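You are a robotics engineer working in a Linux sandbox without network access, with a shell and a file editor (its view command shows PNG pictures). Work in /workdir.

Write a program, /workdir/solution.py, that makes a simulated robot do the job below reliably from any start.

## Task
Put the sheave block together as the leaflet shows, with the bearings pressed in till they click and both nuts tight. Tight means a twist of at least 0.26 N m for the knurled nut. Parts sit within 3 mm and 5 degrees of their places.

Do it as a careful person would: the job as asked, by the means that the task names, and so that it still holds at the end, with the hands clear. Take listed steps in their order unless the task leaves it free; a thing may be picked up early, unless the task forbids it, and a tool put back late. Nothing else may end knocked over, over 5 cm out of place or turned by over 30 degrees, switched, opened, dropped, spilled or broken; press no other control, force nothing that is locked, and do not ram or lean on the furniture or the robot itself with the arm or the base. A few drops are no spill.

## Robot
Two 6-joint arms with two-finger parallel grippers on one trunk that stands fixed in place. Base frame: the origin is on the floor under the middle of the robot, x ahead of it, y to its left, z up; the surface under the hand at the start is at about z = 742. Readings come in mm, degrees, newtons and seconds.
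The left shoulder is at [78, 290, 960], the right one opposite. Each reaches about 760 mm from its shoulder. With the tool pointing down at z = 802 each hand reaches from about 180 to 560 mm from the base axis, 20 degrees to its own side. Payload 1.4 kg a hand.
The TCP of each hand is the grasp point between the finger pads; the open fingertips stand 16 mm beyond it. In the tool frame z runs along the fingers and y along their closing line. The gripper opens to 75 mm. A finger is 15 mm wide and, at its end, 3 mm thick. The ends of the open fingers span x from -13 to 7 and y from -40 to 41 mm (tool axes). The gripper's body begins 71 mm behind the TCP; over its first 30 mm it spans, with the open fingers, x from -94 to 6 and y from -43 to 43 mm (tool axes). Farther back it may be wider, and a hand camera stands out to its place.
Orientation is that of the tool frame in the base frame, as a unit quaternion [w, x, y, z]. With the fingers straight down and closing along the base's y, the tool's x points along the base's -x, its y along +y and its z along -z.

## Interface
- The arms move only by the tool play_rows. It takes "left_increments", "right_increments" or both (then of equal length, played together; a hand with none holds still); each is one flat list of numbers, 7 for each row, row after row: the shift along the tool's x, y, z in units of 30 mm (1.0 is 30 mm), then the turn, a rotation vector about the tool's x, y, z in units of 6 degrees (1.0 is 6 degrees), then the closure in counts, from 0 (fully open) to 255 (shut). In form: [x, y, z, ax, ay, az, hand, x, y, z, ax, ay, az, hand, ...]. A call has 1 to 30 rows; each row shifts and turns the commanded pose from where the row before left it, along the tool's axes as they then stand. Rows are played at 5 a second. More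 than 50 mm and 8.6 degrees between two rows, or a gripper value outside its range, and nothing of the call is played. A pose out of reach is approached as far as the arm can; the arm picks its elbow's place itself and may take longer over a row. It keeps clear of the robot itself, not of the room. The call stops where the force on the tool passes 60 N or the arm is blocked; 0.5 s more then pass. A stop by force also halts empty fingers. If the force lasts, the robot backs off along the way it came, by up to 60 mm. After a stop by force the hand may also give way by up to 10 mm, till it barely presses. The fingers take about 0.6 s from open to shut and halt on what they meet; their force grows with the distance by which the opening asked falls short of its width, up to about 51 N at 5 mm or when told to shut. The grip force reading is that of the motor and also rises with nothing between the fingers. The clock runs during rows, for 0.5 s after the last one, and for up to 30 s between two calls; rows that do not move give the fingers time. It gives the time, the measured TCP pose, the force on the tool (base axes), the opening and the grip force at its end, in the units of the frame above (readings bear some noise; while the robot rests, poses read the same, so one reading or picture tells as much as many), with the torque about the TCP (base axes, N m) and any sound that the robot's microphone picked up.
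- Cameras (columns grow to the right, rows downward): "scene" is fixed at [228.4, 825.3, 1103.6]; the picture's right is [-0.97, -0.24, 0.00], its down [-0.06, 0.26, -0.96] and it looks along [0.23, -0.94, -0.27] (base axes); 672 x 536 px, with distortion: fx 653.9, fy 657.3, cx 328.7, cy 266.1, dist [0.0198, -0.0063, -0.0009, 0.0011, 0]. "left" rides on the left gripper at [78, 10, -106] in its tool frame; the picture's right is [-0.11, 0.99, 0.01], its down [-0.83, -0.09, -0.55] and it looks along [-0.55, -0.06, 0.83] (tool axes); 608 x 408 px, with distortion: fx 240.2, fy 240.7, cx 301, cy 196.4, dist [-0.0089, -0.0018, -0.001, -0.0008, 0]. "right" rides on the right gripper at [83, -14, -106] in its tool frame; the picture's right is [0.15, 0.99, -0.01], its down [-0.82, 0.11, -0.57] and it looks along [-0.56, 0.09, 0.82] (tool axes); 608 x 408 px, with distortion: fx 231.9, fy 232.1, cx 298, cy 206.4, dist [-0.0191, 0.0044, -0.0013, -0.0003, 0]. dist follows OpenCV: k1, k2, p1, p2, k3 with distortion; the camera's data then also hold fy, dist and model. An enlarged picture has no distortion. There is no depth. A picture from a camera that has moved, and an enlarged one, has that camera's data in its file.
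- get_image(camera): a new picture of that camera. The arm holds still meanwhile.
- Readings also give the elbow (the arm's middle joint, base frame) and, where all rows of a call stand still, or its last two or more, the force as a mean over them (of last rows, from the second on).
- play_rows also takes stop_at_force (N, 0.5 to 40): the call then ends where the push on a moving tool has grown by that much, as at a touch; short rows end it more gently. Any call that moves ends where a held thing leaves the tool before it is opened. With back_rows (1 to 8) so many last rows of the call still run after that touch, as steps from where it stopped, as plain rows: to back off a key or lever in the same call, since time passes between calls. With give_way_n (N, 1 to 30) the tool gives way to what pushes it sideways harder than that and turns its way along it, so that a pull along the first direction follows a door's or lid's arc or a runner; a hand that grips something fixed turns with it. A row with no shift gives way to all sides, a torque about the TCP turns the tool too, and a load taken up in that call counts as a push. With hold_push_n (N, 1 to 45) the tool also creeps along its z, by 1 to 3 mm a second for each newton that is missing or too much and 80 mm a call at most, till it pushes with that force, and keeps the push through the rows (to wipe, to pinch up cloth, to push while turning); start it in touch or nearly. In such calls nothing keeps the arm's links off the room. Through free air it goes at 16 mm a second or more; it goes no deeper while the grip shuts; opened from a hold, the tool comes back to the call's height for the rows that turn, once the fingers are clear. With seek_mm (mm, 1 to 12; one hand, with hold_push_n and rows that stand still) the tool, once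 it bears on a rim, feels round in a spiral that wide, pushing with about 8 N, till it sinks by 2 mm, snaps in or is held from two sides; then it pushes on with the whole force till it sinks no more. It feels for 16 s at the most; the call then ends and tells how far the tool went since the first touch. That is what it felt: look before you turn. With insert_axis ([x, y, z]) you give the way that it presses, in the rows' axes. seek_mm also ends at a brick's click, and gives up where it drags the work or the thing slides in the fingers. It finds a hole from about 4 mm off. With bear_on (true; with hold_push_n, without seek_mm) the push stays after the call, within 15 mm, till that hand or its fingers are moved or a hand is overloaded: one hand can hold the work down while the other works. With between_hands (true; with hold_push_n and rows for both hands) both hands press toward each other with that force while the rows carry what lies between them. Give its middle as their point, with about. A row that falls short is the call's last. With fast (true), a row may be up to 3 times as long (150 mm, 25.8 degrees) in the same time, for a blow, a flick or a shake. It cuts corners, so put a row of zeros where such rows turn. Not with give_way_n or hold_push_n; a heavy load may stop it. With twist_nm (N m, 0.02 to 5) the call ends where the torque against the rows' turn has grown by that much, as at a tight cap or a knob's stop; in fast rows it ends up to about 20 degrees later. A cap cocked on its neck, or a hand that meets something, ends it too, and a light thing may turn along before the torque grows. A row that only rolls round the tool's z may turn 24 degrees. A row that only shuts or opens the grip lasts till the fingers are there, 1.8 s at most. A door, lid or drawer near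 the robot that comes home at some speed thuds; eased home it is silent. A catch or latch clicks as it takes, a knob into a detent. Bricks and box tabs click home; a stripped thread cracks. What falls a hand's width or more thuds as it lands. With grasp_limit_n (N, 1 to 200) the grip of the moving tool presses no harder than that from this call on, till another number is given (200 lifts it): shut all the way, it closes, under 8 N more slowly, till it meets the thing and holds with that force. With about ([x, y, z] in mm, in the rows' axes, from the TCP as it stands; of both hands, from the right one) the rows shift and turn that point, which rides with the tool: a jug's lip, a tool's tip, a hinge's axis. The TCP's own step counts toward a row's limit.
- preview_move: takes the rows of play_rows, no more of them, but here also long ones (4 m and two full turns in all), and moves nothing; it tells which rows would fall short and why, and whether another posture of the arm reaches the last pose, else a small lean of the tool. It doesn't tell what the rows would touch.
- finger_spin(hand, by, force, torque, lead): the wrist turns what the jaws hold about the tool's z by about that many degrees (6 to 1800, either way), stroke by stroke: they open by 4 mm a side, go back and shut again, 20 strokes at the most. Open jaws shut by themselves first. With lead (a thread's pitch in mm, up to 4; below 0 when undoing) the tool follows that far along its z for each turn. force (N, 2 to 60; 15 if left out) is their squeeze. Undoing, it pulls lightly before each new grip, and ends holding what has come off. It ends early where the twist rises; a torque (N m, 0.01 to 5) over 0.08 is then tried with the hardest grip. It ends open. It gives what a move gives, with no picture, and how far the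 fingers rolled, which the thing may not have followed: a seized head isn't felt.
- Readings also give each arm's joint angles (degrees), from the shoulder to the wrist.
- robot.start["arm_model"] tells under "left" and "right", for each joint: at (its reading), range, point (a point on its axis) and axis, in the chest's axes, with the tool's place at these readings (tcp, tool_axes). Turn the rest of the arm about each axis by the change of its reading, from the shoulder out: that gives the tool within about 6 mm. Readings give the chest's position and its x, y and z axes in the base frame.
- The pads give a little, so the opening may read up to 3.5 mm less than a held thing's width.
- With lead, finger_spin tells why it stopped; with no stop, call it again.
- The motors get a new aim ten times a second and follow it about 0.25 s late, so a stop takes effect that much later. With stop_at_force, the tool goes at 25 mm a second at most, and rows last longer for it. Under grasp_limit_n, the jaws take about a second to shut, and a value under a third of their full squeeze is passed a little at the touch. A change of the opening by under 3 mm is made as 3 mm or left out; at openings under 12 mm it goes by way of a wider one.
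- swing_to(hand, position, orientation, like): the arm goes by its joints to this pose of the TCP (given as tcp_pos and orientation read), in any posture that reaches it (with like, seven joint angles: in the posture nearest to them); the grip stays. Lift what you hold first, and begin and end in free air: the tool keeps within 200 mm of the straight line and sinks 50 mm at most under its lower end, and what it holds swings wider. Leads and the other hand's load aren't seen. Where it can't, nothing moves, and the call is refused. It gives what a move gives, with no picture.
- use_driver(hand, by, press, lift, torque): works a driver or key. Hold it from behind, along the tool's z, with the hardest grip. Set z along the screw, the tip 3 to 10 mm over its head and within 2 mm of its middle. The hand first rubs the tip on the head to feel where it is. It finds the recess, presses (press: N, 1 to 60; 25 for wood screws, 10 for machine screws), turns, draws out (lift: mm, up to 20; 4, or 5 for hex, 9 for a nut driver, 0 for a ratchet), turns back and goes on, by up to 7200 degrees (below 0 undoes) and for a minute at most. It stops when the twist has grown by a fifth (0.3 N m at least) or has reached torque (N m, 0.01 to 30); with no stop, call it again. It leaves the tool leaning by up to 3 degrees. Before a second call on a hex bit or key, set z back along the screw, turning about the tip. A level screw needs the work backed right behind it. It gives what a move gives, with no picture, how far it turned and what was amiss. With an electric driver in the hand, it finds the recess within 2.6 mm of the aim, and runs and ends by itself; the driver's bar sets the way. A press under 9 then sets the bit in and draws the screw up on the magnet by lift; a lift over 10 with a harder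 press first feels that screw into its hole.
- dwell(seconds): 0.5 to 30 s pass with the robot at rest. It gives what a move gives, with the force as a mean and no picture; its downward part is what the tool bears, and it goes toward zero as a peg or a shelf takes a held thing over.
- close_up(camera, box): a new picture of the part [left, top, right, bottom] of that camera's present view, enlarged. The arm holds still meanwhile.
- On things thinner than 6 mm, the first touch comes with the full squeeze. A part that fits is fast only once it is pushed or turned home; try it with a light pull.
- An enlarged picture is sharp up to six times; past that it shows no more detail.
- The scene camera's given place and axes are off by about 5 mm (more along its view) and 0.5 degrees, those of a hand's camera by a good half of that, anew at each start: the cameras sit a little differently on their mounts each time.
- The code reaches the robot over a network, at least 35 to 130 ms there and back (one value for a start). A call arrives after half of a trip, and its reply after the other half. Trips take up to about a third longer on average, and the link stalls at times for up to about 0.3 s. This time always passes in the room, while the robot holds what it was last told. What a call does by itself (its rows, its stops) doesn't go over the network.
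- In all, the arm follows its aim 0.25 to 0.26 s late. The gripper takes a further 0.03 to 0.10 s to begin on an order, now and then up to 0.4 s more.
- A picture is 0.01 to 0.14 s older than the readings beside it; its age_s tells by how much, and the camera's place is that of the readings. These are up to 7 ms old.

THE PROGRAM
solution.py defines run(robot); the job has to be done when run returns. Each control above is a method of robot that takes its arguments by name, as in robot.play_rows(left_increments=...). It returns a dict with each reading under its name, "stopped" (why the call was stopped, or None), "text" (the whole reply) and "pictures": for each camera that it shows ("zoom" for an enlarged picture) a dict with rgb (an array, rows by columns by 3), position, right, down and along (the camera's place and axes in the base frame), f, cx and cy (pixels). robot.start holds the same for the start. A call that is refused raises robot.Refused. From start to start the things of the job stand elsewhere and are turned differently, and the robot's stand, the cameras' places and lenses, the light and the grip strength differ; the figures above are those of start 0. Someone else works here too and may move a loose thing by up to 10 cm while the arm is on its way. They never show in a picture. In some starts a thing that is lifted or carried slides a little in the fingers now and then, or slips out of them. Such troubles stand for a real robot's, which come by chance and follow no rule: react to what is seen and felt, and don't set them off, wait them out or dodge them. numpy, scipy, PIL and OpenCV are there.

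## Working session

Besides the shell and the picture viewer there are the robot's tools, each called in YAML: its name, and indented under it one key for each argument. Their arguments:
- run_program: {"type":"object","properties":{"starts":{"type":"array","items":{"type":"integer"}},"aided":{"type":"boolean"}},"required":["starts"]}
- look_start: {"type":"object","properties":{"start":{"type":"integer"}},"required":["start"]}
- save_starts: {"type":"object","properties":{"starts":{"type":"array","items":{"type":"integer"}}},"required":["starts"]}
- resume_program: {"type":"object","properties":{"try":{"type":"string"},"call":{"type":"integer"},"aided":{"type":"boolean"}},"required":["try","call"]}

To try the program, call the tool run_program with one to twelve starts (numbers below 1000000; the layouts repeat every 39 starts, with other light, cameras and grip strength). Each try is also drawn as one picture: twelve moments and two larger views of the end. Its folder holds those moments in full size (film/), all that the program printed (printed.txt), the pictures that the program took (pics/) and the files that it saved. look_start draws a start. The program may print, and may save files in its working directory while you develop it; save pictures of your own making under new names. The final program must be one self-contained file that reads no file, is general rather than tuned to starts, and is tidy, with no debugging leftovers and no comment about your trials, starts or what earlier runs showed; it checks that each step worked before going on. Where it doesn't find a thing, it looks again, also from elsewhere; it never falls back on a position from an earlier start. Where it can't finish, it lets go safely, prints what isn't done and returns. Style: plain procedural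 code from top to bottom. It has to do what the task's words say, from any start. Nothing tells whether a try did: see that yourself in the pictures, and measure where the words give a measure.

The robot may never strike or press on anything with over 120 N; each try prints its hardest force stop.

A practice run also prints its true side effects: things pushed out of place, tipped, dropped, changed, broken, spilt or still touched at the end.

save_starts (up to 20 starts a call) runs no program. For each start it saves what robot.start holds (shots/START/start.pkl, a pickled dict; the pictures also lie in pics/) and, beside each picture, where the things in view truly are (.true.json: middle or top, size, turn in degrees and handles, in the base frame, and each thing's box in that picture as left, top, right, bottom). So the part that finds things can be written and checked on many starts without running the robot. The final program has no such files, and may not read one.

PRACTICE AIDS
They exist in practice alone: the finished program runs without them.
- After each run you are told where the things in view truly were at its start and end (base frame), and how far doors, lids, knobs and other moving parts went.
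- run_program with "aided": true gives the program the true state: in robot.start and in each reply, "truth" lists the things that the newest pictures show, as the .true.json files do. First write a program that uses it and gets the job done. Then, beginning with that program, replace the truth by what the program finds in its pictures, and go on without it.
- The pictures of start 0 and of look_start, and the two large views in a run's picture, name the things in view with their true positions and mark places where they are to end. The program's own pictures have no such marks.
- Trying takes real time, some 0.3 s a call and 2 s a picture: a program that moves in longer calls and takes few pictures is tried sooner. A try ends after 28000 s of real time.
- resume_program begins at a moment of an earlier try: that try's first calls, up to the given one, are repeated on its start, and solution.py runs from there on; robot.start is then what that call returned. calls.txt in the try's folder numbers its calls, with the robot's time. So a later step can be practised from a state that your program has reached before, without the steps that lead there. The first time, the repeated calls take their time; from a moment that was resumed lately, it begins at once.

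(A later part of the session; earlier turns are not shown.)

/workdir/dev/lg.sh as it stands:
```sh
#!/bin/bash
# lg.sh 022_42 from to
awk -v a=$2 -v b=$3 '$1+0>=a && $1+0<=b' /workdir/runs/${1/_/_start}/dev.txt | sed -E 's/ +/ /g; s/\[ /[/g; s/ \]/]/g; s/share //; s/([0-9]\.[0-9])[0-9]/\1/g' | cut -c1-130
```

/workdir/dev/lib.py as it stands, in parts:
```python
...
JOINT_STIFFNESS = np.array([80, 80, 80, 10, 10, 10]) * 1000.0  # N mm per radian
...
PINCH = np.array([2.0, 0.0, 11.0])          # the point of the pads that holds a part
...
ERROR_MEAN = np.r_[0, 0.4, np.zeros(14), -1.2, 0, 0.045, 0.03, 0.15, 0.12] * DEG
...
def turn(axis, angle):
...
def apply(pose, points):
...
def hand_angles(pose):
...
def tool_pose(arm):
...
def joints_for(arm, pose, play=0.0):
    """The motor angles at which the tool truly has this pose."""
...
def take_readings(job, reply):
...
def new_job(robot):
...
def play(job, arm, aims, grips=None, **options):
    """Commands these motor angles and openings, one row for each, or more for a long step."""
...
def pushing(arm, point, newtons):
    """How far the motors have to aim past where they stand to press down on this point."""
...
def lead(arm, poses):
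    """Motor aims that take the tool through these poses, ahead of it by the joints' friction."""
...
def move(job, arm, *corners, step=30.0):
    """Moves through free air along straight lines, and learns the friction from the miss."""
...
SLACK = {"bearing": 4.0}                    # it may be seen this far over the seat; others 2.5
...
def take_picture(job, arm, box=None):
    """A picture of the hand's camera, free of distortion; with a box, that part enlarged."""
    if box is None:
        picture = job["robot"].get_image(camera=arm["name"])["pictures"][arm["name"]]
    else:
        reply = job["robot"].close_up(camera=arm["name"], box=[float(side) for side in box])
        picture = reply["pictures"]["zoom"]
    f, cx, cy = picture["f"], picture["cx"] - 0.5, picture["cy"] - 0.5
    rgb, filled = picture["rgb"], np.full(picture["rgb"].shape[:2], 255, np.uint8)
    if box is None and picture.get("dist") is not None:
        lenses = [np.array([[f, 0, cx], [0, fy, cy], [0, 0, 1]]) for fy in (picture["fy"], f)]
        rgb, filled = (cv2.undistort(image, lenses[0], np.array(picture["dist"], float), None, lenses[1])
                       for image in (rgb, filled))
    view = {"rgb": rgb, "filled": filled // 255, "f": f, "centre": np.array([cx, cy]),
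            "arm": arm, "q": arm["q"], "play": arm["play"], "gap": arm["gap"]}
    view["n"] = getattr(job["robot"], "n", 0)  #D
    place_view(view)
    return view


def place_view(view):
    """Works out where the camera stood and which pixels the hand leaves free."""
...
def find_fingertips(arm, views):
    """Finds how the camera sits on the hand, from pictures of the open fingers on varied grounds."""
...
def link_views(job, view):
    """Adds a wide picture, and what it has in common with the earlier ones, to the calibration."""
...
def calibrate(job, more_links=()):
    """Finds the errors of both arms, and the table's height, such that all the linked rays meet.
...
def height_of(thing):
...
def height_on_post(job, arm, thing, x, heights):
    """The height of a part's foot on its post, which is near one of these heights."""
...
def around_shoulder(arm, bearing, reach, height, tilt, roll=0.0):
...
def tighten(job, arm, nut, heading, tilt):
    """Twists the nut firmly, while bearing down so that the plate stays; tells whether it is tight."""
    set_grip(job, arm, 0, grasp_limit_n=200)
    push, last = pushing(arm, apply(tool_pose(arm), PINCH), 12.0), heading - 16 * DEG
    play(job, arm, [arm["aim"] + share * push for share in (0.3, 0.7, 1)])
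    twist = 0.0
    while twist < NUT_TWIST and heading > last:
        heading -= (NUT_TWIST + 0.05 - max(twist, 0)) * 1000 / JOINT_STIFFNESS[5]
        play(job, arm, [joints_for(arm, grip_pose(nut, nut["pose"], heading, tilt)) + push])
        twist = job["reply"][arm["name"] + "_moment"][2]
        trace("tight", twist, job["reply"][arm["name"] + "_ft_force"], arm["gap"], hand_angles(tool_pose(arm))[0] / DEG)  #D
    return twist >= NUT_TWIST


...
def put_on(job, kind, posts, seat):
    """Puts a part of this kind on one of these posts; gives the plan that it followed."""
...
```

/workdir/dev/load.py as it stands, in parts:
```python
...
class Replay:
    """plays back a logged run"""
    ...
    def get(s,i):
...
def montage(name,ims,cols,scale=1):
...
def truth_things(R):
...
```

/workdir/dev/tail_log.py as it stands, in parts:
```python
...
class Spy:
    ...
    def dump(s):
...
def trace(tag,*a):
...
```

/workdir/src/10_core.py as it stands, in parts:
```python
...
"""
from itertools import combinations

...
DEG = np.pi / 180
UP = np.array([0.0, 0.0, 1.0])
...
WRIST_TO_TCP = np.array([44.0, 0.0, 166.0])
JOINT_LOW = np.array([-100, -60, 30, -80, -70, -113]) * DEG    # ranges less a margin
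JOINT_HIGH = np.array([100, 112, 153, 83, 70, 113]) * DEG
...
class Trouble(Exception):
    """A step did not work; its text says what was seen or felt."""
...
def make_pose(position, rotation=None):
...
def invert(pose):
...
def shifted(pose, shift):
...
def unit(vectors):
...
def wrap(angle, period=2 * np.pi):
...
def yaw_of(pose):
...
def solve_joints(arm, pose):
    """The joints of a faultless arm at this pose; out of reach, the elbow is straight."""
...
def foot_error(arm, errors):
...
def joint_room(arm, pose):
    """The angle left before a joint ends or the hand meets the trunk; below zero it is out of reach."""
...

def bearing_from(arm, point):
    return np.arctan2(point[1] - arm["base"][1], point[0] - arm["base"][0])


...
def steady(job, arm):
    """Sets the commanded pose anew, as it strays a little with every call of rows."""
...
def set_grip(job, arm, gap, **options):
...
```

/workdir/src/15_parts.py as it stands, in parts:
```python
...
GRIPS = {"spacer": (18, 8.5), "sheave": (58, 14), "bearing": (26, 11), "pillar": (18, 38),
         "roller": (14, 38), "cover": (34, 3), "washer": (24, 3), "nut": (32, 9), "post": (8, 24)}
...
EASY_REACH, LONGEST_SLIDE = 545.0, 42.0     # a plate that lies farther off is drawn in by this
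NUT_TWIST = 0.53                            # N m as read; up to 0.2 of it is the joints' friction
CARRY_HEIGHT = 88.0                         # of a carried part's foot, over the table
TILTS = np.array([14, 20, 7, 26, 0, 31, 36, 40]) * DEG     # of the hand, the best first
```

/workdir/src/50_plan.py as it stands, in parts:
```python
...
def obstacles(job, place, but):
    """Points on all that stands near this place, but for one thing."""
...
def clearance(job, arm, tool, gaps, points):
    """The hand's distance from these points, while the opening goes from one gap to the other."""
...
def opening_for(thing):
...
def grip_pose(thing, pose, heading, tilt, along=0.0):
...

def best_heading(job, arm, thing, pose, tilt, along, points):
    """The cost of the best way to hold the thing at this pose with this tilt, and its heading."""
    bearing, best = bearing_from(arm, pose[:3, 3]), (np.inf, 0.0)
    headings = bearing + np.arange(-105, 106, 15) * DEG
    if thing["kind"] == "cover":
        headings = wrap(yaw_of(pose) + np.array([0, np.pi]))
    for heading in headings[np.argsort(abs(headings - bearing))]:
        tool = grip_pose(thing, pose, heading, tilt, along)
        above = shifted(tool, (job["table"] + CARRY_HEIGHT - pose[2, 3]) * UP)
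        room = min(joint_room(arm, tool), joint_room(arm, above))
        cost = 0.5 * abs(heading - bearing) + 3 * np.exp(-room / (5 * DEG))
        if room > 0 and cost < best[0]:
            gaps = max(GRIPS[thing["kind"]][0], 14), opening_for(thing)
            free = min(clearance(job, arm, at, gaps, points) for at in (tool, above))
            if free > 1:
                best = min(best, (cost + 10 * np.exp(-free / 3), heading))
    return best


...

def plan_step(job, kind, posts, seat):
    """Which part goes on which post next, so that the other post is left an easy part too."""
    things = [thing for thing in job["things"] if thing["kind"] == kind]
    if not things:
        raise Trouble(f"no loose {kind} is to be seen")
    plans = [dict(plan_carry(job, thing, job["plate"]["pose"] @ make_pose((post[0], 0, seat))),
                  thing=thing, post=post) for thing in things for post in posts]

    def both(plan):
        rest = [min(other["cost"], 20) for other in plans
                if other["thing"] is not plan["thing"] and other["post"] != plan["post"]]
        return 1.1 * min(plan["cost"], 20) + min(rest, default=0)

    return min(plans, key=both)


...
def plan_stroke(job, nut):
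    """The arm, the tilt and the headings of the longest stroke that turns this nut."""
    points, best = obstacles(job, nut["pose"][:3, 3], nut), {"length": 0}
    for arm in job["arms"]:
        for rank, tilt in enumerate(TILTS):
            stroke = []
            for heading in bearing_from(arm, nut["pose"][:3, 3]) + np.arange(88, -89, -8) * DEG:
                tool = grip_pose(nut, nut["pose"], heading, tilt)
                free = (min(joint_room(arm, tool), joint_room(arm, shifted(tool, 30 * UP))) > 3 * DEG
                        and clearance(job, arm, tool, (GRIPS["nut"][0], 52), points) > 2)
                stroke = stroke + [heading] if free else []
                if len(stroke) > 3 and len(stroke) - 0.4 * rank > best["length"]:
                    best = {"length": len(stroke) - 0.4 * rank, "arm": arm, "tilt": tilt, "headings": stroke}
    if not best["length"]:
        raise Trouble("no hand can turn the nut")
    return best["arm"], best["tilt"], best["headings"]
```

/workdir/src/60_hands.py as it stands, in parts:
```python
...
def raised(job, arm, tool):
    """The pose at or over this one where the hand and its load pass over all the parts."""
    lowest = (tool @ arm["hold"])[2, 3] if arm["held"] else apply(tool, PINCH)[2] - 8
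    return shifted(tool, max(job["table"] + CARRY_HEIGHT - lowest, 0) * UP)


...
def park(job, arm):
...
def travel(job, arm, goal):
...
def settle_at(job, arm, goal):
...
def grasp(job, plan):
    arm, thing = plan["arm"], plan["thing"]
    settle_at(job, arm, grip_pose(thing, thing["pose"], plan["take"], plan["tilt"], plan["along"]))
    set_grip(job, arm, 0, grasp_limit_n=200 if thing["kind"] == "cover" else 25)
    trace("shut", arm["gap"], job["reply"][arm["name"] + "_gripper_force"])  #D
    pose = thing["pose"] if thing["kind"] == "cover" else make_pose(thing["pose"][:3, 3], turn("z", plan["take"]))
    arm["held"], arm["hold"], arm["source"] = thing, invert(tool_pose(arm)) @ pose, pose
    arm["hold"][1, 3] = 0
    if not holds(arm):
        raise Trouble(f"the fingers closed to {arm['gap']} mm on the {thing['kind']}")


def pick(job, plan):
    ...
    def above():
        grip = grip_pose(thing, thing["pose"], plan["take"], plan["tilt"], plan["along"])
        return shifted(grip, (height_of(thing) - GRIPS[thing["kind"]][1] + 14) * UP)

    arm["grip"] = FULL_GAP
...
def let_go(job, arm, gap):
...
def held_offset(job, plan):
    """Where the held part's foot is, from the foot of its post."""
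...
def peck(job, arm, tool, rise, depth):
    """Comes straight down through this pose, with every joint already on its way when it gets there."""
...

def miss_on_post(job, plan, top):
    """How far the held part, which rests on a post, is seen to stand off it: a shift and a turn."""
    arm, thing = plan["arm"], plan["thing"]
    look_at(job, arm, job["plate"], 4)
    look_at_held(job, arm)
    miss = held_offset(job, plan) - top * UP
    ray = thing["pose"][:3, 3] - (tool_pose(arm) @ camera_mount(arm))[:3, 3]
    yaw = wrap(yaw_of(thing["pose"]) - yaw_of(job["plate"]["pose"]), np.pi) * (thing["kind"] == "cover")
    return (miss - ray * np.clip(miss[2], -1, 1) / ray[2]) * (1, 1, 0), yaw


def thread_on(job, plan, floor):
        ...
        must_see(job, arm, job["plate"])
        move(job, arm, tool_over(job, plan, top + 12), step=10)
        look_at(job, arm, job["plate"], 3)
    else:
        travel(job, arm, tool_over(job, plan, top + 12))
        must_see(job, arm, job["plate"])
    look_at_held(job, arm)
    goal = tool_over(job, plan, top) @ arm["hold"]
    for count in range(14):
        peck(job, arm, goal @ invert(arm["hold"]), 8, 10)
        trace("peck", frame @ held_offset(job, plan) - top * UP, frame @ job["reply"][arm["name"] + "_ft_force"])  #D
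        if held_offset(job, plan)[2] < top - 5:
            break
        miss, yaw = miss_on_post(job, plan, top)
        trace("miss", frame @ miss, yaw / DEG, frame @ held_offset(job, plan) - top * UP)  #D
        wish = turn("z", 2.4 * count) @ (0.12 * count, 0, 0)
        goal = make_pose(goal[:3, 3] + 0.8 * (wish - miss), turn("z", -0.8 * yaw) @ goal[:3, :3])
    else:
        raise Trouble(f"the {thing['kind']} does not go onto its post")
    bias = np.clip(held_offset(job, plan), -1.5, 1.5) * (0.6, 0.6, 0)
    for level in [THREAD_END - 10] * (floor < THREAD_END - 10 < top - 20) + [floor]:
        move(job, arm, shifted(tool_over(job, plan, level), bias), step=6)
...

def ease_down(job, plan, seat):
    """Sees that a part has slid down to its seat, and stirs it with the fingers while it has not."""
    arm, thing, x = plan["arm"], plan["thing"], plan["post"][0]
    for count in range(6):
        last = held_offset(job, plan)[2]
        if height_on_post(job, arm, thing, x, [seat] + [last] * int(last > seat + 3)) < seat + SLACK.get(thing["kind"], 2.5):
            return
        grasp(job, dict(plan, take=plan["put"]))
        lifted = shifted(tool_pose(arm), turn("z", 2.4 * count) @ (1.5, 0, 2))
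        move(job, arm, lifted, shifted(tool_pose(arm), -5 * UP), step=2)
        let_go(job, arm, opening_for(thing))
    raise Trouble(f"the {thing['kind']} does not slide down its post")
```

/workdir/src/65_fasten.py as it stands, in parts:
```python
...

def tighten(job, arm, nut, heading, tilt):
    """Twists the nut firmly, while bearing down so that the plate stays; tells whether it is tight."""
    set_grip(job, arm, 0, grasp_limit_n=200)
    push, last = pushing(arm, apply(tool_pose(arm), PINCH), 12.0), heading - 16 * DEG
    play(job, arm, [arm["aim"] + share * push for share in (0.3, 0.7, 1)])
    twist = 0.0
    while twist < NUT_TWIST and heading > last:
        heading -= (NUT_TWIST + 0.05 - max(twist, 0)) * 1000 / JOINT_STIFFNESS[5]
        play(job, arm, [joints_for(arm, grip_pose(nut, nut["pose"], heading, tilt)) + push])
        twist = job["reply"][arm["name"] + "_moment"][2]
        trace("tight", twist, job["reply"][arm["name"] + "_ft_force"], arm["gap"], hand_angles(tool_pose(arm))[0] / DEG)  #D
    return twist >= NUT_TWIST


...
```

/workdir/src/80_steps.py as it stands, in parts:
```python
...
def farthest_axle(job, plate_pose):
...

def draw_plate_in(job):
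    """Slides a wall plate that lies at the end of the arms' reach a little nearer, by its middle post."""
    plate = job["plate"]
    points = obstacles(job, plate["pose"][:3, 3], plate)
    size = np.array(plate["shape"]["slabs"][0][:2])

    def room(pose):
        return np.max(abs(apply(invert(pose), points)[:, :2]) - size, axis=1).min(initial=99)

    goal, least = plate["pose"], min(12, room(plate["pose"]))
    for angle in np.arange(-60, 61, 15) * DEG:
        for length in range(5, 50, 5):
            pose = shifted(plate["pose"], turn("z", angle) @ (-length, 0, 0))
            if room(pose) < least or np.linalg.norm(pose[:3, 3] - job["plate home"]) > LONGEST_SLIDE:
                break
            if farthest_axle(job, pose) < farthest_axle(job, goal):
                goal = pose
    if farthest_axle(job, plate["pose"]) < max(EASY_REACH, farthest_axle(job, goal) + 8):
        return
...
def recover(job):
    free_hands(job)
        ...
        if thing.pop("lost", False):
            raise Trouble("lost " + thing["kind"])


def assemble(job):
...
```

```bash
cd /workdir && python3 - <<'E'
s=open('src/10_core.py').read()
s=s.replace("[-100, -60, 30, -80,","[-100, -60, 20, -80,")
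s=s.replace('''def bearing_from(arm, point):''','''def elbow_at(arm, pose):
    return solve_joints(arm, invert(foot_error(arm, arm["errors"])) @ pose)[2] - arm["errors"][2]


def within_reach(arm, pose):
    """The pose, drawn toward the shoulder by up to 40 mm where the elbow would be too straight."""
    inward = -4 * unit((pose[:3, 3] - arm["base"]) * (1, 1, 0))
    for _ in range(10):
        if elbow_at(arm, pose) > 32 * DEG:
            break
        pose = shifted(pose, inward)
    return pose


def bearing_from(arm, point):''')
open('src/10_core.py','w').write(s)
s=open('src/15_parts.py').read()
s=s.replace("[14, 20, 7, 26, 0, 31, 36, 40]","[14, 20, 7, 26, 0, 31, 36, 40, 44, 47, 52]")
open('src/15_parts.py','w').write(s)
s=open('src/50_plan.py').read()
a=s.index('def best_heading'); b=s.index('def plan_step')
s=s[:a]+'''def best_heading(job, arm, thing, pose, tilt, along, points, fine):
    """The cost of the best way to hold the thing at this pose with this tilt, and its heading.

    Fine work needs a well bent elbow, and room to come straight down.
    """
    bearing, best = bearing_from(arm, pose[:3, 3]), (np.inf, 0.0)
    headings = bearing + np.arange(-100, 101, 10) * DEG
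    if thing["kind"] == "cover":
        headings = wrap(yaw_of(pose) + np.array([0, np.pi]))
    for heading in headings[np.argsort(abs(headings - bearing))]:
        tool = grip_pose(thing, pose, heading, tilt, along)
        above = shifted(tool, (job["table"] + CARRY_HEIGHT - pose[2, 3]) * UP)
        bend = elbow_at(arm, above if fine else tool) / DEG - (35 if fine else 20)
        cost = 0.5 * abs(heading - bearing) + 3 * np.exp(-bend / 13)
        if bend < 0 or cost > best[0]:
            continue
        above = within_reach(arm, above)
        room = min(joint_room(arm, tool), joint_room(arm, above))
        cost += 3 * np.exp(-room / (5 * DEG))
        if room > 0 and cost < best[0]:
            gaps = max(GRIPS[thing["kind"]][0], 14), opening_for(thing)
            free = min(clearance(job, arm, at, gaps, points) for at in (tool, above))
            if free > 1:
                best = min(best, (cost + 10 * np.exp(-free / 3), heading))
    return best


def plan_carry(job, thing, goal):
    """The cheapest way to take the thing from where it is to the goal with one hand."""
    here, there = (obstacles(job, pose[:3, 3], thing) for pose in (thing["pose"], goal))
    best = {"cost": np.inf}
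    for arm, tilt, along in product(job["arms"], TILTS, (0, -15, 15, -27, 27)):
        cost = ((tilt - TILTS[0]) / (16 * DEG)) ** 2 + abs(along) / 15
        if cost < best["cost"] and (thing["kind"] == "cover" or not along):
            take = best_heading(job, arm, thing, thing["pose"], tilt, along, here, False)
            put = best_heading(job, arm, thing, goal, tilt, along, there, True) if take[0] < 99 else take
            if cost + take[0] + put[0] < best["cost"]:
                best = {"cost": cost + take[0] + put[0], "arm": arm, "tilt": tilt,
                        "along": along, "take": take[1], "put": put[1], "thing": thing}
    return best


'''+s[b:]
open('src/50_plan.py','w').write(s)
s=open('src/10_core.py').read().replace("from itertools import combinations","from itertools import combinations, product")
open('src/10_core.py','w').write(s)
s=open('src/60_hands.py').read()
s=s.replace('''    return shifted(tool, max(job["table"] + CARRY_HEIGHT - lowest, 0) * UP)
''','''    return within_reach(arm, shifted(tool, max(job["table"] + CARRY_HEIGHT - lowest, 0) * UP))
''')
s=s.replace('''        return shifted(grip, (height_of(thing) - GRIPS[thing["kind"]][1] + 14) * UP)
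''','''        return within_reach(arm, shifted(grip, (height_of(thing) - GRIPS[thing["kind"]][1] + 14) * UP))
''')
s=s.replace('''    for count in range(14):
        peck(''','''    for count in range(14):
        if elbow_at(arm, shifted(goal, 8 * UP) @ invert(arm["hold"])) < 30 * DEG:
            raise Trouble(f"the {thing['kind']} sits askew in the fingers")
        peck(''')
s=s.replace('''        if held_offset(job, plan)[2] < top - 5:
            break
        miss''','''        if held_offset(job, plan)[2] < top - 5 and np.linalg.norm(held_offset(job, plan)[:2]) < 4.5:
            break
        miss''')
a=s.index('        grasp(job, dict(plan, take=plan["put"]))'); b=s.index('        lifted = shifted')
s=s[:a]+'''        settle_at(job, arm, grip_pose(thing, thing["pose"], plan["put"], plan["tilt"], plan["along"]))
        set_grip(job, arm, GRIPS[thing["kind"]][0] - 4, grasp_limit_n=15)
'''+s[b:]
open('src/60_hands.py','w').write(s)
s=open('src/80_steps.py').read()
s=s.replace("def draw_plate_in(job):","def draw_plate_in(job, least_gain):").replace("farthest_axle(job, goal) + 8","farthest_axle(job, goal) + least_gain").replace("draw_plate_in(job)\n",'draw_plate_in(job, 8 if kind == "pillar" else 20)\n').replace("min(12, room","min(16, room")
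s=s.replace('''            raise Trouble("lost " + thing["kind"])''','''            thing["pose"] = make_pose([*thing["pose"][:2, 3], job["table"]])''')
open('src/80_steps.py','w').write(s)
E
python3 dev/mkresume.py 022_51 307; sed -i 's/grasp_limit_n=200 if thing\["kind"\] == "cover" else 25/grasp_limit_n=200/' src/60_hands.py
cat > dev/tail_m2.py <<'E'
def main(robot,job):
    for a in job['arms']: steady(job,a)
    job['todo']=job['todo'][:STEPS_TO_DO]
    assemble(job)
    for a in job['arms']: park(job,a)
STEPS_TO_DO=3
E
./build.sh dev/tail_log.py dev/tail_resume.py dev/tail_m2.py
```

```text
(no output)
```

resume_program:
  try: "022_start51"
  call: 307

```text
start 51: the program ran to its end; ended at 434 s after 42 calls; force stops 0; side effects: tp pillar was dropped, not set down; picture: runs/023_start51/film.png
truly, at the start (base frame, mm): pulley wall plate middle [487.0, 44.0, 781.0], turned 99.0 degrees; cover plate middle [333.0, -15.0, 759.0], turned -85.0 degrees; steel pillar middle [292.0, 208.0, 767.0], turned -152.0 degrees; brass spacer middle [300.0, 176.0, 750.0], turned -23.0 degrees; brass spacer middle [410.0, 324.0, 750.0], turned -88.0 degrees; pulley sheave middle [329.0, -371.0, 754.0], turned 102.0 degrees; keeper roller middle [381.0, 191.0, 767.0], turned 26.0 degrees; thick washer middle [484.0, 282.0, 762.0], turned -89.0 degrees; brass spacer middle [377.0, 372.0, 750.0], turned 1.0 degrees; brass spacer middle [408.0, 120.0, 750.0], turned 162.0 degrees; pulley sheave middle [445.0, -166.0, 754.0], turned -150.0 degrees; keeper roller middle [310.0, 250.0, 767.0], turned -169.0 degrees; thick washer middle [469.0, 227.0, 762.0], turned -100.0 degrees; flanged bearing middle [262.0, 51.0, 753.0], turned -148.0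 degrees; knurled nut middle [347.0, -250.0, 752.0], turned -131.0 degrees; flanged bearing middle [506.0, -133.0, 753.0], turned 144.0 degrees
truly, at the end (base frame, mm): pulley wall plate middle [487.0, 44.0, 781.0], turned 99.0 degrees; cover plate middle [333.0, -15.0, 759.0], turned -85.0 degrees; steel pillar middle [313.0, 200.0, 753.0], turned -116.0 degrees; brass spacer middle [479.0, 97.0, 791.0], turned 8.0 degrees; brass spacer middle [496.0, -10.0, 756.0], turned -127.0 degrees; pulley sheave middle [495.0, -9.0, 770.0], turned -149.0 degrees; keeper roller middle [381.0, 191.0, 767.0], turned 26.0 degrees; thick washer middle [484.0, 282.0, 762.0], turned -89.0 degrees; brass spacer middle [479.0, 97.0, 756.0], turned -38.0 degrees; brass spacer middle [495.0, -9.0, 791.0], turned 124.0 degrees; pulley sheave middle [479.0, 97.0, 770.0], turned -111.0 degrees; keeper roller middle [310.0, 250.0, 767.0], turned -169.0 degrees; thick washer middle [469.0, 227.0, 762.0], turned -100.0 degrees; flanged bearing middle [479.0, 97.0, 778.0], turned -89.0 degrees; knurled nut middle [347.0, -250.0, 752.0], turned -131.0 degrees; flanged bearing middle [495.0, -9.0, 778.0], turned 156.0 degrees
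Trying again, as the left arm stopped: stopped in row 8 (left hand): the held thing left the tool; the commanded pose is now the measured one.
Trying again, as the pillar is not where it was.
Trying again, as the pillar is not where it was.
Trying again, as the pillar is not where it was.
Trying again, as the pillar is not where it was.
Trouble('the pillar is not where it was')
```

```bash
cd /workdir && python3 dev/sum.py 023; grep -h " held " runs/022*/dev.txt runs/023*/dev.txt | python3 -c "
import sys,re,numpy as np
for l in sys.stdin:
    m=re.search(r'share (\S+) \[(.*?)\]',l)
    if m:
        v=np.array(m.group(2).split(),float)
        if float(m.group(1))<.55 or abs(v[0])>2 or abs(v[2])>1 or abs(v[4])>2.5: print(l.strip())
"; dev/lg.sh 022_45 409 430; dev/lg.sh 022_44 628 674 | grep -v -e look -e seat | cut -c1-50 | tr '\n' ';'; dev/lg.sh 022_44 880 899
```

```text
023_start51 | pil@309 L20 <<319 the left arm stopped: stopped in row 8 (left hand): the held thing left the tool; the commanded pose is now th>> L20 <<325 the pillar is not where it was>> L20 <<331 the pillar is not where it was>> L20 <<337 the pillar is not where it was>> L20 <<343 the pillar is not where it was>> L20 <<349 the pillar is not where it was>> EXC t=398 real=0 <run_path>.Trouble: the pillar is not where it was
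245 held bearing share 0.82 [-0.95  0.09  0.97  0.02 -4.28 -0.  ]
129 held spacer share 0.90 [ 2.16 -0.08  1.03 -0.   -0.64  0.  ]
290 held spacer share 0.84 [ 3.55 -2.44 -0.05 -0.   -0.47  0.  ]
488 held washer share 0.88 [ 2.32 -0.13 -0.02  0.    0.98 -0.  ]
517 held washer share 0.84 [-0.13 -0.02  0.24  0.04 -2.83  0.  ]
196 held sheave share 0.49 [ 0.44  0.01  0.47 -0.11  0.1   0.  ]
200 held sheave share 0.68 [ 2.59  0.    0.45  0.03  0.27 -0.  ]
409 held cover 0.8 [-0.2 -0.0 0.1 0. 0.0 0.0]
412 look plate 0.6 [0.0 0.5 0.3 0.1 0.0 0.0]
414 look plate 0.8 [-0.7 -0.1 0.3 -0.0 -0.0 0.]
415 held cover 0.8 [0.1 0. 0.2 0. -0.0 0.]
417 peck [-3.3 -0.0 -1.5] [4.1 -0.2 7.5]
418 look plate 0.9 [0.0 0.3 -0.3 -0. -0.1 0.0]
419 held cover 0.9 [0.0 -0.0 0.0 0. 0.2 0.0]
419 miss [-4.3 0.9 0.] 0.0 [-3.7 -0.0 -1.1]
421 peck [-0.8 -0.3 -15.1] [0.7 -0.6 -0.6]
422 lower 52 [-1.0 -0.2 54.9] [5.5 -0.3 2.2]
425 look plate 0.7 [0.7 -0.1 0.0 -0.1 -0.0 -0.1]
426 seat cover 0.9 [-0.0 -0.6 4.1 0.1 -0. 0.0]
426 seat cover 0.9 [-0.0 -0.6 0.1 0.1 0.0 0.0]
427 settle [-1.0 -1.4 -1.]
428 settle [-0.2 -0.1 -0.7]
429 shut 33.6 57.9
629 tight 0.1 [-2.9, 0.1, 12.1] 30.5 89.8;630 tight 0.1 [0.6, -0.7, 12.7] 30.5 87.6;631 tight 0.1 [5.3, 1.2, 13.7] 30.5 85.0;632 tight 0.1 [5.0, 0.1, 12.5] 30.5 82.3;633 tight 0.1 [1.1, -0.6, 12.3] 30.5 79.4;634 tight 0.1 [3.2, 0.5, 12.4] 30.5 76.6;637 turn 0.1 [-1.0, -2.6, -1.1] 31.7;642 height 57.0 6;645 tight 0.4 [2.1, -0.9, 12.8] 30.7 91.3;646 tight 0.4 [5.6, 0.9, 12.8] 30.7 90.8;647 tight 0.4 [-0.2, -1.3, 11.0] 30.7 90.4;648 tight 0.5 [4.9, 0.3, 14.6] 30.7 89.8;649 tight 0.4 [4.7, 0.0, 12.2] 30.7 89.7;650 tight 0.4 [7.1, 0.6, 12.5] 30.7 88.4;651 tight 0.4 [0.9, -0.7, 11.1] 30.7 88.1;652 tight 0.4 [4.5, 0.0, 11.1] 30.7 86.7;653 tight 0.4 [5.0, 0.0, 13.4] 30.7 85.8;654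 tight 0.3 [2.9, -0.2, 11.1] 30.7 84.9;655 tight 0.3 [4.1, -0.2, 12.5] 30.5 83.3;656 tight 0.2 [3.0, -0.5, 13.1] 30.5 81.6;657 tight 0.2 [4.5, 0.7, 13.3] 30.2 79.6;658 tight 0.1 [-0.1, -0.2, 12.2] 30.0 77.2;661 TEXT [('stopped', 'stopped in row 10 (right ha;667 height 56.9 6;670 tight 0.4 [3.6, -0.2, 12.2] 30.7 91.5;671 tight 0.4 [1.0, 0.6, 12.5] 30.7 91.1;672 tight 0.5 [3.7, -0.6, 12.3] 30.7 90.2;674 CHECKPOINT nut t=900 real=1619;674 plan left 2.0 [31. -20.9 -31.7] 0;884 look plate 0.6 [0.2 -0.5 0.0 -0.1 0.0 0.2]
885 seat nut 0.8 [-0.3 -0.0 -0.1 0.1 -0.2 -0.]
885 height 58.7 6
887 TEXT [('stopped', 'stopped in row 8 (right hand): the held thing left the tool; the commanded pose is now the measured one')]
892 look plate 0.7 [-0.2 0.1 0.0 0.0 0.0 0.0]
893 seat nut 0.8 [-0.4 0.0 0.0 0.0 -0.2 -0.]
893 height 58.7 6
896 tight 0.8 [5.8, 0.8, 13.2] 29.8 85.2
```

```bash
cd /workdir && sed -i 's/set_grip(job, arm, 0, grasp_limit_n=200)\n    trace("shut"/XX/' src/60_hands.py && python3 - <<'E'
s=open('/workdir/src/60_hands.py').read()
s=s.replace('''set_grip(job, arm, 0, grasp_limit_n=200)
    trace("shut"''','''set_grip(job, arm, 0, grasp_limit_n=200 if thing["kind"] == "cover" else 25)
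    trace("shut"''')
open('/workdir/src/60_hands.py','w').write(s)
import pickle
for r,ns in(('44',(642,667,677,885,893)),('45',(640,650,660))):
  st,log=pickle.load(open('/workdir/runs/022_start%s/log.pkl'%r,'rb'))
  for n in ns:
    while log[n-1][0]!='close_up': n-=1
    print(n,[(t['name'][-4:],t['centre'],t['yaw']) for t in log[n-1][2].get('truth') or [] if 'nut' in t['name'] and t['centre'][2]>790 or 'wall' in t['name']])
E
dev/lg.sh 022_45 430 478 | grep -e seat -e TROU | cut -c1-45 | tr '\n' ';'; dev/lg.sh 022_45 640 668 | grep -e tight -e height| cut -c1-50 | tr '\n' ';'
```

```text
642 [('late', [551.0, -64.0, 777.0], -95.0)]
667 [('late', [551.0, -64.0, 777.0], -96.0)]
667 [('late', [551.0, -64.0, 777.0], -96.0)]
885 [('late', [551.0, -63.0, 777.0], -95.0), (' nut', [556.0, -10.0, 807.0], 116.0)]
893 [('late', [551.0, -63.0, 777.0], -95.0), (' nut', [556.0, -10.0, 807.0], 116.0)]
630 [('late', [473.0, 132.0, 781.0], -80.0), (' nut', [482.0, 78.0, 811.0], 46.0)]
646 [('late', [472.0, 132.0, 781.0], -80.0), (' nut', [482.0, 78.0, 810.0], -129.0)]
646 [('late', [472.0, 132.0, 781.0], -80.0), (' nut', [482.0, 78.0, 810.0], -129.0)]
434 seat cover 0.9 [-0.0 0.0 3.9 -0.0 0.0 0.0;434 seat cover 0.9 [-0.0 0.0 0.4 -0.0 0.0 0.0;441 seat cover 0.9 [-0.0 -0.5 4.0 0.0 0.0 0.2;441 seat cover 0.9 [-0.0 -0.5 0.5 0.1 0.0 0.2;448 seat cover 0.9 [-0.0 -0.5 4.1 0.1 -0.0 0.;448 seat cover 0.9 [-0.0 -0.5 0.3 0.1 -0. 0.2;455 seat cover 0.9 [-0.0 -0.7 4.0 0.1 -0.0 0.;455 seat cover 0.9 [-0.0 -0.7 0.2 0.1 0.0 0.0;462 seat cover 0.9 [-0.0 -0.3 4. 0.0 0.0 0.3];462 seat cover 0.9 [-0.0 -0.3 0.2 0.1 0.0 0.3;467 TROUBLE the cover does not slide down its;471 seat cover 0.9 [0.0 -0.4 3.8 0.3 -0.1 0.2;471 seat cover 0.9 [0.0 -0.4 0.1 0.3 -0.1 0.2;478 seat cover 0.9 [0.0 -0.2 -0.0 0.0 -0.0 0.;478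 seat cover 0.9 [0.0 -0.2 -3.1 0.0 -0.0 0.;646 height 57.5 6;649 tight 0.0 [-0.1, 0.3, 12.3] 30.6 58.1;650 tight 0.0 [-1.2, 0.1, 12.2] 30.6 55.0;651 tight 0.0 [-2.9, 1.5, 10.8] 30.6 51.6;652 tight 0.1 [1.1, -0.7, 11.3] 30.6 48.9;653 tight 0.0 [-0.3, 0.7, 10.4] 30.6 45.7;654 tight 0.0 [0.4, 0.1, 9.9] 30.6 43.3;663 height 57.2 6;666 tight 0.7 [5.0, -2.9, 12.6] 29.1 60.1;
```

```bash
cd /workdir && python3 - <<'E'
s=open('src/60_hands.py').read()
s=s.replace('''def miss_on_post(''','''def wiggle(job, arm):
    """Stirs a part that has caught on its post, while bearing down a little."""
    tool = tool_pose(arm)
    poses = [shifted(tool, turn("z", 2.6 * k) @ (2.5, 0, -0.7 * k)) @ make_pose(0, turn("z", (-1) ** k * 0.7 * DEG))
             for k in range(10) for _ in range(2)]
    play(job, arm, lead(arm, poses + [shifted(tool, -6 * UP)])[0])


def miss_on_post(''')
open('src/60_hands.py','w').write(s)
s=open('src/65_fasten.py').read()
a=s.index('def tighten')
s=s[:a]+'''def tighten(job, arm, enough):
    """Twists the nut firmly, while bearing down so that the plate stays; tells whether it is tight."""
    set_grip(job, arm, 0, grasp_limit_n=200)
    tool, twist, angle = tool_pose(arm), 0.0, 0.0
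    axle, push = make_pose(apply(tool, PINCH)), pushing(arm, apply(tool, PINCH), 9.0)
    play(job, arm, [arm["q"] + share * push for share in (0.3, 0.7, 1)])
    while twist < enough and angle < 18 * DEG:
        angle += min((enough + 0.06 - twist) * 1000 / JOINT_STIFFNESS[5], 2.2 * DEG)
        pose = axle @ make_pose(0, turn("z", -angle)) @ invert(axle) @ tool
        play(job, arm, [joints_for(arm, pose, arm["play"]) + push])
        twist = job["reply"][arm["name"] + "_moment"][2]
        trace("tight", twist, job["reply"][arm["name"] + "_ft_force"], arm["gap"], hand_angles(tool_pose(arm))[0] / DEG)  #D
    play(job, arm, [arm["q"]] * 3, [0, 0, NUT_OPENING])
    return twist >= enough


def turn_nut(job, arm, poses, squeeze):
    """One stroke with a light grip; tells whether the fingers slipped, as they do on a seated nut."""
    set_grip(job, arm, 0, grasp_limit_n=squeeze)
    slipped = False
    try:
        play(job, arm, lead(arm, poses)[0])
        trace("turn", job["reply"][arm["name"] + "_moment"][2], job["reply"][arm["name"] + "_ft_force"], arm["gap"])  #D
    except Trouble as trouble:
        slipped = "left the tool" in str(trouble)
        if not slipped:
            raise
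    play(job, arm, [arm["q"]] * 2, [0, NUT_OPENING])
    return slipped


def turn_back(job, arm, nut, heading, tilt):
    headings = np.r_[np.arange(hand_angles(tool_pose(arm))[0], heading - 4 * DEG, 18 * DEG),
                     heading - 3 * DEG, heading, heading]
    play(job, arm, lead(arm, [grip_pose(nut, nut["pose"], h, tilt) for h in headings])[0], fast=True)
    steady(job, arm)


def screw_down(job, nut, x, seat):
    """Runs the nut down its axle stroke by stroke, and tightens it once it is seated."""
    height = apply(invert(job["plate"]["pose"]), nut["pose"][:3, 3])[2]
    nut["pose"] = job["plate"]["pose"] @ make_pose((x, 0, seat))
    arm, tilt, headings = plan_stroke(job, nut)
    trace("stroke", arm["name"], tilt / DEG, len(headings))  #D
    nut["pose"], arm["grip"] = job["plate"]["pose"] @ make_pose((x, 0, height)), NUT_OPENING
    travel(job, arm, grip_pose(nut, nut["pose"], headings[0], tilt))
    heights, squeeze, slipped, enough = [], 7, False, NUT_TWIST
    per_turn = 1 + 45 // len(headings)
    for _ in range(11 * per_turn):
        height = height_on_post(job, arm, nut, x, [height])
        heights.append(height)
        trace("height", height, squeeze)  #D
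        stalled = len(heights) > per_turn and heights[-1 - per_turn] - height < 0.4
        if (slipped or stalled) and height < seat + 2.5:
            if tighten(job, arm, enough):
                return let_go(job, arm, NUT_OPENING)
            enough = max(enough - 0.02, NUT_TWIST - 0.08)
            turn_back(job, arm, nut, headings[0], tilt)
        if slipped or stalled:
            squeeze = min(squeeze + 3, 22)
        low = shifted(nut["pose"], (-4 if height > seat + 6 else -1) * UP)
        slipped = turn_nut(job, arm, [grip_pose(nut, low, heading, tilt) for heading in headings], squeeze)
        turn_back(job, arm, nut, headings[0], tilt)
    raise Trouble("the nut does not get tight")


'''
open('src/65_fasten.py','w').write(s)
s=open('src/15_parts.py').read()
s=s.replace('''NUT_TWIST = 0.53                            # N m as read; up to 0.2 of it is the joints' friction
''','''NUT_TWIST = 0.52                            # N m as read; about 0.1 of it is the joints' friction
NUT_OPENING = 52.0
''')
open('src/15_parts.py','w').write(s)
s=open('src/50_plan.py').read().replace('(GRIPS["nut"][0], 52)','(GRIPS["nut"][0], NUT_OPENING)')
open('src/50_plan.py','w').write(s)
E
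python3 dev/mkresume.py 022_45 399
cat > dev/tail_x9.py <<'E'
def main(robot,job):
    for a in job['arms']: steady(job,a)
    plan=put_on(job,*job['todo'][0]); arm,thing=plan['arm'],plan['thing']; out=[]
    def h(): return round(height_on_post(job,arm,thing,0,[53]),1)
    def grip(n):
        settle_at(job,arm,grip_pose(thing,thing['pose'],plan['put'],plan['tilt'],plan['along'])); set_grip(job,arm,0,grasp_limit_n=n)
    z=h(); k=0
    for trial in range(14):
        if z<53:
            grip(200); t=tool_pose(arm); d=turn('z',2.4*trial)@(2.5,0,0)
            move(job,arm,shifted(t,10*UP),step=3); move(job,arm,shifted(t,9*UP+d),shifted(t,d),step=3); let_go(job,arm,46); z=h(); out.append(('set',z))
        if z>53:
            mode='dw'[k%2]; k+=1
            for again in range(4):
                grip(25)
                if mode=='d': move(job,arm,shifted(tool_pose(arm),7*UP),step=3)
                else: wiggle(job,arm)
                let_go(job,arm,46); z=h(); out.append((mode,z))
                if z<53: break
    print(' '.join('%s%.1f'%o for o in out))
E
./build.sh dev/tail_log.py dev/tail_resume.py dev/tail_x9.py
```

```text
(no output)
```

resume_program:
  try: "022_start45"
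  call: 399

```text
start 45: the program ran to its end; ended at 772 s after 196 calls; force stops 0; side effects: none; picture: runs/024_start45/film.png
truly, at the start (base frame, mm): pulley wall plate middle [473.0, 132.0, 781.0], turned -80.0 degrees; cover plate middle [326.0, 70.0, 758.0], turned 95.0 degrees; steel pillar middle [308.0, 340.0, 767.0], turned 107.0 degrees; brass spacer middle [388.0, 71.0, 749.0], turned -16.0 degrees; brass spacer middle [514.0, -231.0, 749.0], turned 84.0 degrees; pulley sheave middle [473.0, -174.0, 753.0], turned -96.0 degrees; keeper roller middle [382.0, 202.0, 767.0], turned -28.0 degrees; thick washer middle [430.0, 417.0, 762.0], turned 103.0 degrees; brass spacer middle [419.0, -299.0, 749.0], turned 85.0 degrees; brass spacer middle [530.0, 255.0, 749.0], turned -74.0 degrees; pulley sheave middle [518.0, -61.0, 753.0], turned -1.0 degrees; keeper roller middle [376.0, 393.0, 767.0], turned -17.0 degrees; thick washer middle [447.0, 359.0, 762.0], turned -79.0 degrees; flanged bearing middle [412.0, 36.0, 752.0], turned -11.0 degrees; knurled nut middle [396.0, 325.0, 751.0], turned -150.0 degrees; flanged bearing middle [369.0, -121.0, 752.0], turned -133.0 degrees
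truly, at the end (base frame, mm): pulley wall plate middle [473.0, 132.0, 781.0], turned -80.0 degrees; cover plate middle [472.0, 131.0, 798.0], turned 100.0 degrees; steel pillar middle [472.0, 132.0, 773.0], turned 121.0 degrees; brass spacer middle [463.0, 185.0, 755.0], turned 12.0 degrees; brass spacer middle [463.0, 185.0, 790.0], turned 134.0 degrees; pulley sheave middle [483.0, 78.0, 769.0], turned -55.0 degrees; keeper roller middle [456.0, 224.0, 773.0], turned -22.0 degrees; thick washer middle [430.0, 417.0, 762.0], turned 103.0 degrees; brass spacer middle [483.0, 79.0, 755.0], turned -88.0 degrees; pulley sheave middle [463.0, 185.0, 769.0], turned -24.0 degrees; keeper roller middle [490.0, 39.0, 773.0], turned -65.0 degrees; thick washer middle [447.0, 359.0, 762.0], turned -79.0 degrees; flanged bearing middle [463.0, 185.0, 777.0], turned 6.0 degrees; knurled nut middle [396.0, 325.0, 751.0], turned -150.0 degrees; flanged bearing middle [483.0, 78.0, 777.0], turned -102.0 degrees; knurled nut middle [373.0, 248.0, 751.0], turned -40.0 degrees
d54.8 d55.1 d55.0 d55.0 w51.1 set51.1 set51.1 set51.0 set51.1 set51.1 set51.4 set53.5 d51.2 set51.1 set55.4 w55.1 w55.6 w55.8 w55.6 d51.1 set51.0 set51.3
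```

```bash
cd /workdir && python3 - <<'E'
s=open('src/60_hands.py').read()
a=s.index('def ease_down')
s=s[:a]+'''def ease_down(job, plan, seat):
    """Sees that a part has slid down to its seat; while it has not, stirs it and lifts it by turns."""
    arm, thing, x = plan["arm"], plan["thing"], plan["post"][0]
    for count in range(10):
        last = held_offset(job, plan)[2]
        height = height_on_post(job, arm, thing, x, [seat, last] if last > seat + 3 else [seat])
        if height < seat + SLACK.get(thing["kind"], 2.2):
            return
        settle_at(job, arm, grip_pose(thing, thing["pose"], plan["put"], plan["tilt"], plan["along"]))
        set_grip(job, arm, GRIPS[thing["kind"]][0] - 5, grasp_limit_n=25)
        if count % 2:
            move(job, arm, shifted(tool_pose(arm), turn("z", 1.2 * count) @ (1.5, 0, 7)), step=3)
        else:
            wiggle(job, arm)
        let_go(job, arm, opening_for(thing))
    raise Trouble(f"the {thing['kind']} does not slide down its post")


'''
open('src/60_hands.py','w').write(s)
import pickle,glob,collections
seen=collections.defaultdict(set)
for f in glob.glob('runs/0[012]*/log.pkl'):
    try: st,log=pickle.load(open(f,'rb'))
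    except Exception: continue
    s=int(f.split('start')[1].split('/')[0])%39
    for r in [st]+[l[2] for l in log[:110]]:
        for t in r.get('truth') or []:
            if not any(k in t['name'] for k in('plate','spacer','sheave','bearing','pillar','roller','washer','nut')): seen[t['name']].add((s,tuple(map(int,t['centre'][:2])),tuple(map(int,t['size'])),int(t['yaw'])))
for k,v in seen.items(): print(k,sorted(v)[:30 if k=='leaflet' else 3])
E
```

```text
cover rest [(0, (351, -53), (142, 50, 12), -101), (5, (442, 9), (142, 50, 12), -81), (10, (392, -23), (142, 50, 12), -88)]
leaflet [(0, (529, 688), (420, 193, 265), 90), (0, (654, -320), (420, 193, 265), 85), (0, (658, -319), (420, 193, 265), 83), (0, (712, 123), (420, 193, 265), -96), (0, (714, 123), (420, 193, 265), -96), (0, (716, 123), (420, 193, 265), -95), (0, (719, 122), (420, 193, 265), -95), (0, (720, 122), (420, 193, 265), -94), (0, (723, 122), (420, 193, 265), -94), (0, (724, 122), (420, 193, 265), -94), (0, (726, 122), (420, 193, 265), -93), (0, (727, 121), (420, 193, 265), -93), (0, (730, 121), (420, 193, 265), -92), (0, (731, 121), (420, 193, 265), -92), (0, (732, 121), (420, 193, 265), -92), (0, (733, 121), (420, 193, 265), -92), (0, (734, 121), (420, 193, 265), -91), (0, (735, 121), (420, 193, 265), -91), (0, (736, 121), (420, 193, 265), -91), (0, (737, 121), (420, 193, 265), -91), (0, (738, 121), (420, 193, 265), -90), (0, (739, 121), (420, 193, 265), -90), (38, (474, 718), (420, 193, 265), 86), (38, (785, 202), (420, 193, 265), -86), (38, (816, -232), (420, 193, 265), 94)]
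peg board [(0, (530, 254), (150, 100, 20), -111), (5, (557, 294), (150, 100, 20), -118)]
air tank [(5, (622, 436), (17, 17, 45), 87)]
rusty module [(0, (866, -45), (20, 20, 40), 56)]
```

```bash
cd /workdir && cat >> dev/load.py <<'E'
def high_survey(tag,fresh=False):
    """job after the high lookouts of a logged aided survey, calibrated from these alone"""
    import os
    run=glob.glob('/workdir/runs/'+tag.replace('_','_start'))[0]
    R=Replay(run); job=new_job(R); arms={a['name']:a for a in job['arms']}; tips={'left':[],'right':[]}; wide=[]; job['low']=[]
    last=min(pickle.load(open(run+'/cks.pkl','rb')) or [len(R.log)]); R.log=R.log[:last]
    while R.n<last:
        n,kw,r,dt=R.log[R.n]
        if n in('get_image','close_up'):
            v=take_picture(job,arms[kw['camera']],kw.get('box'))
            if n=='get_image': (wide if v['tool'][2,3]>960 else job['low']).append(v)
            elif kw['box'][2]-kw['box'][0]>200: job['views'].append(dict(v,station=len(wide)-1))
            else: tips[kw['camera']].append(v)
        else:
            R.n+=1; take_readings(job,r)
    fn='/workdir/dev/hs_%s.pkl'%tag
    if fresh or not os.path.exists(fn):
        for a in job['arms']: find_fingertips(a,tips[a['name']])
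        for v in wide: place_view(v); link_views(job,v)
        calibrate(job)
        pickle.dump(([{k:a[k] for k in('errors','prior','blur')} for a in job['arms']],job['links']),open(fn,'wb'))
    A,job['links']=pickle.load(open(fn,'rb')); job['stations']=wide
    for a,b in zip(job['arms'],A): a.update(b)
    for k,v in enumerate(wide): v['station']=k
    for v in wide+job['views']+job['low']: place_view(v)
    job['truth']=truth_things(R)
    return job
TAGS=['015_0','015_1','015_20']+['022_%d'%s for s in(42,44,45,51,57,68,74,77)]
E
cat > dev/t35.py <<'E'
from load import *
job=high_survey('022_77')
print(len(job['stations']),len(job['views']),job['views'][0]['rgb'].shape,len(job['links']))
montage('a',[v['rgb'] for v in job['stations'][:8]],4,.55)
arm=job['arms'][0]; arm['errors']=ERROR_MEAN.copy()
for r in(200,240,280,320,360,400,440):
    print(r,[(h,[t for t in range(0,55,5) if joint_room(arm,around_shoulder(arm,0,r,1065,t*DEG,h*DEG))>2*DEG and elbow_at(arm,around_shoulder(arm,0,r,1065,t*DEG,h*DEG))>.6][:1]) for h in(0,30,60,90)])
E
python3 dev/t35.py
```

```text
14 36 (410, 608, 3) 2406
200 [(0, []), (30, []), (60, []), (90, [])]
240 [(0, []), (30, []), (60, []), (90, [])]
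280 [(0, [20]), (30, [20]), (60, []), (90, [])]
320 [(0, [20]), (30, [25]), (60, [40]), (90, [])]
360 [(0, [20]), (30, [25]), (60, [40]), (90, [])]
400 [(0, [25]), (30, [25]), (60, [45]), (90, [])]
440 [(0, [30]), (30, [30]), (60, [50]), (90, [])]
```

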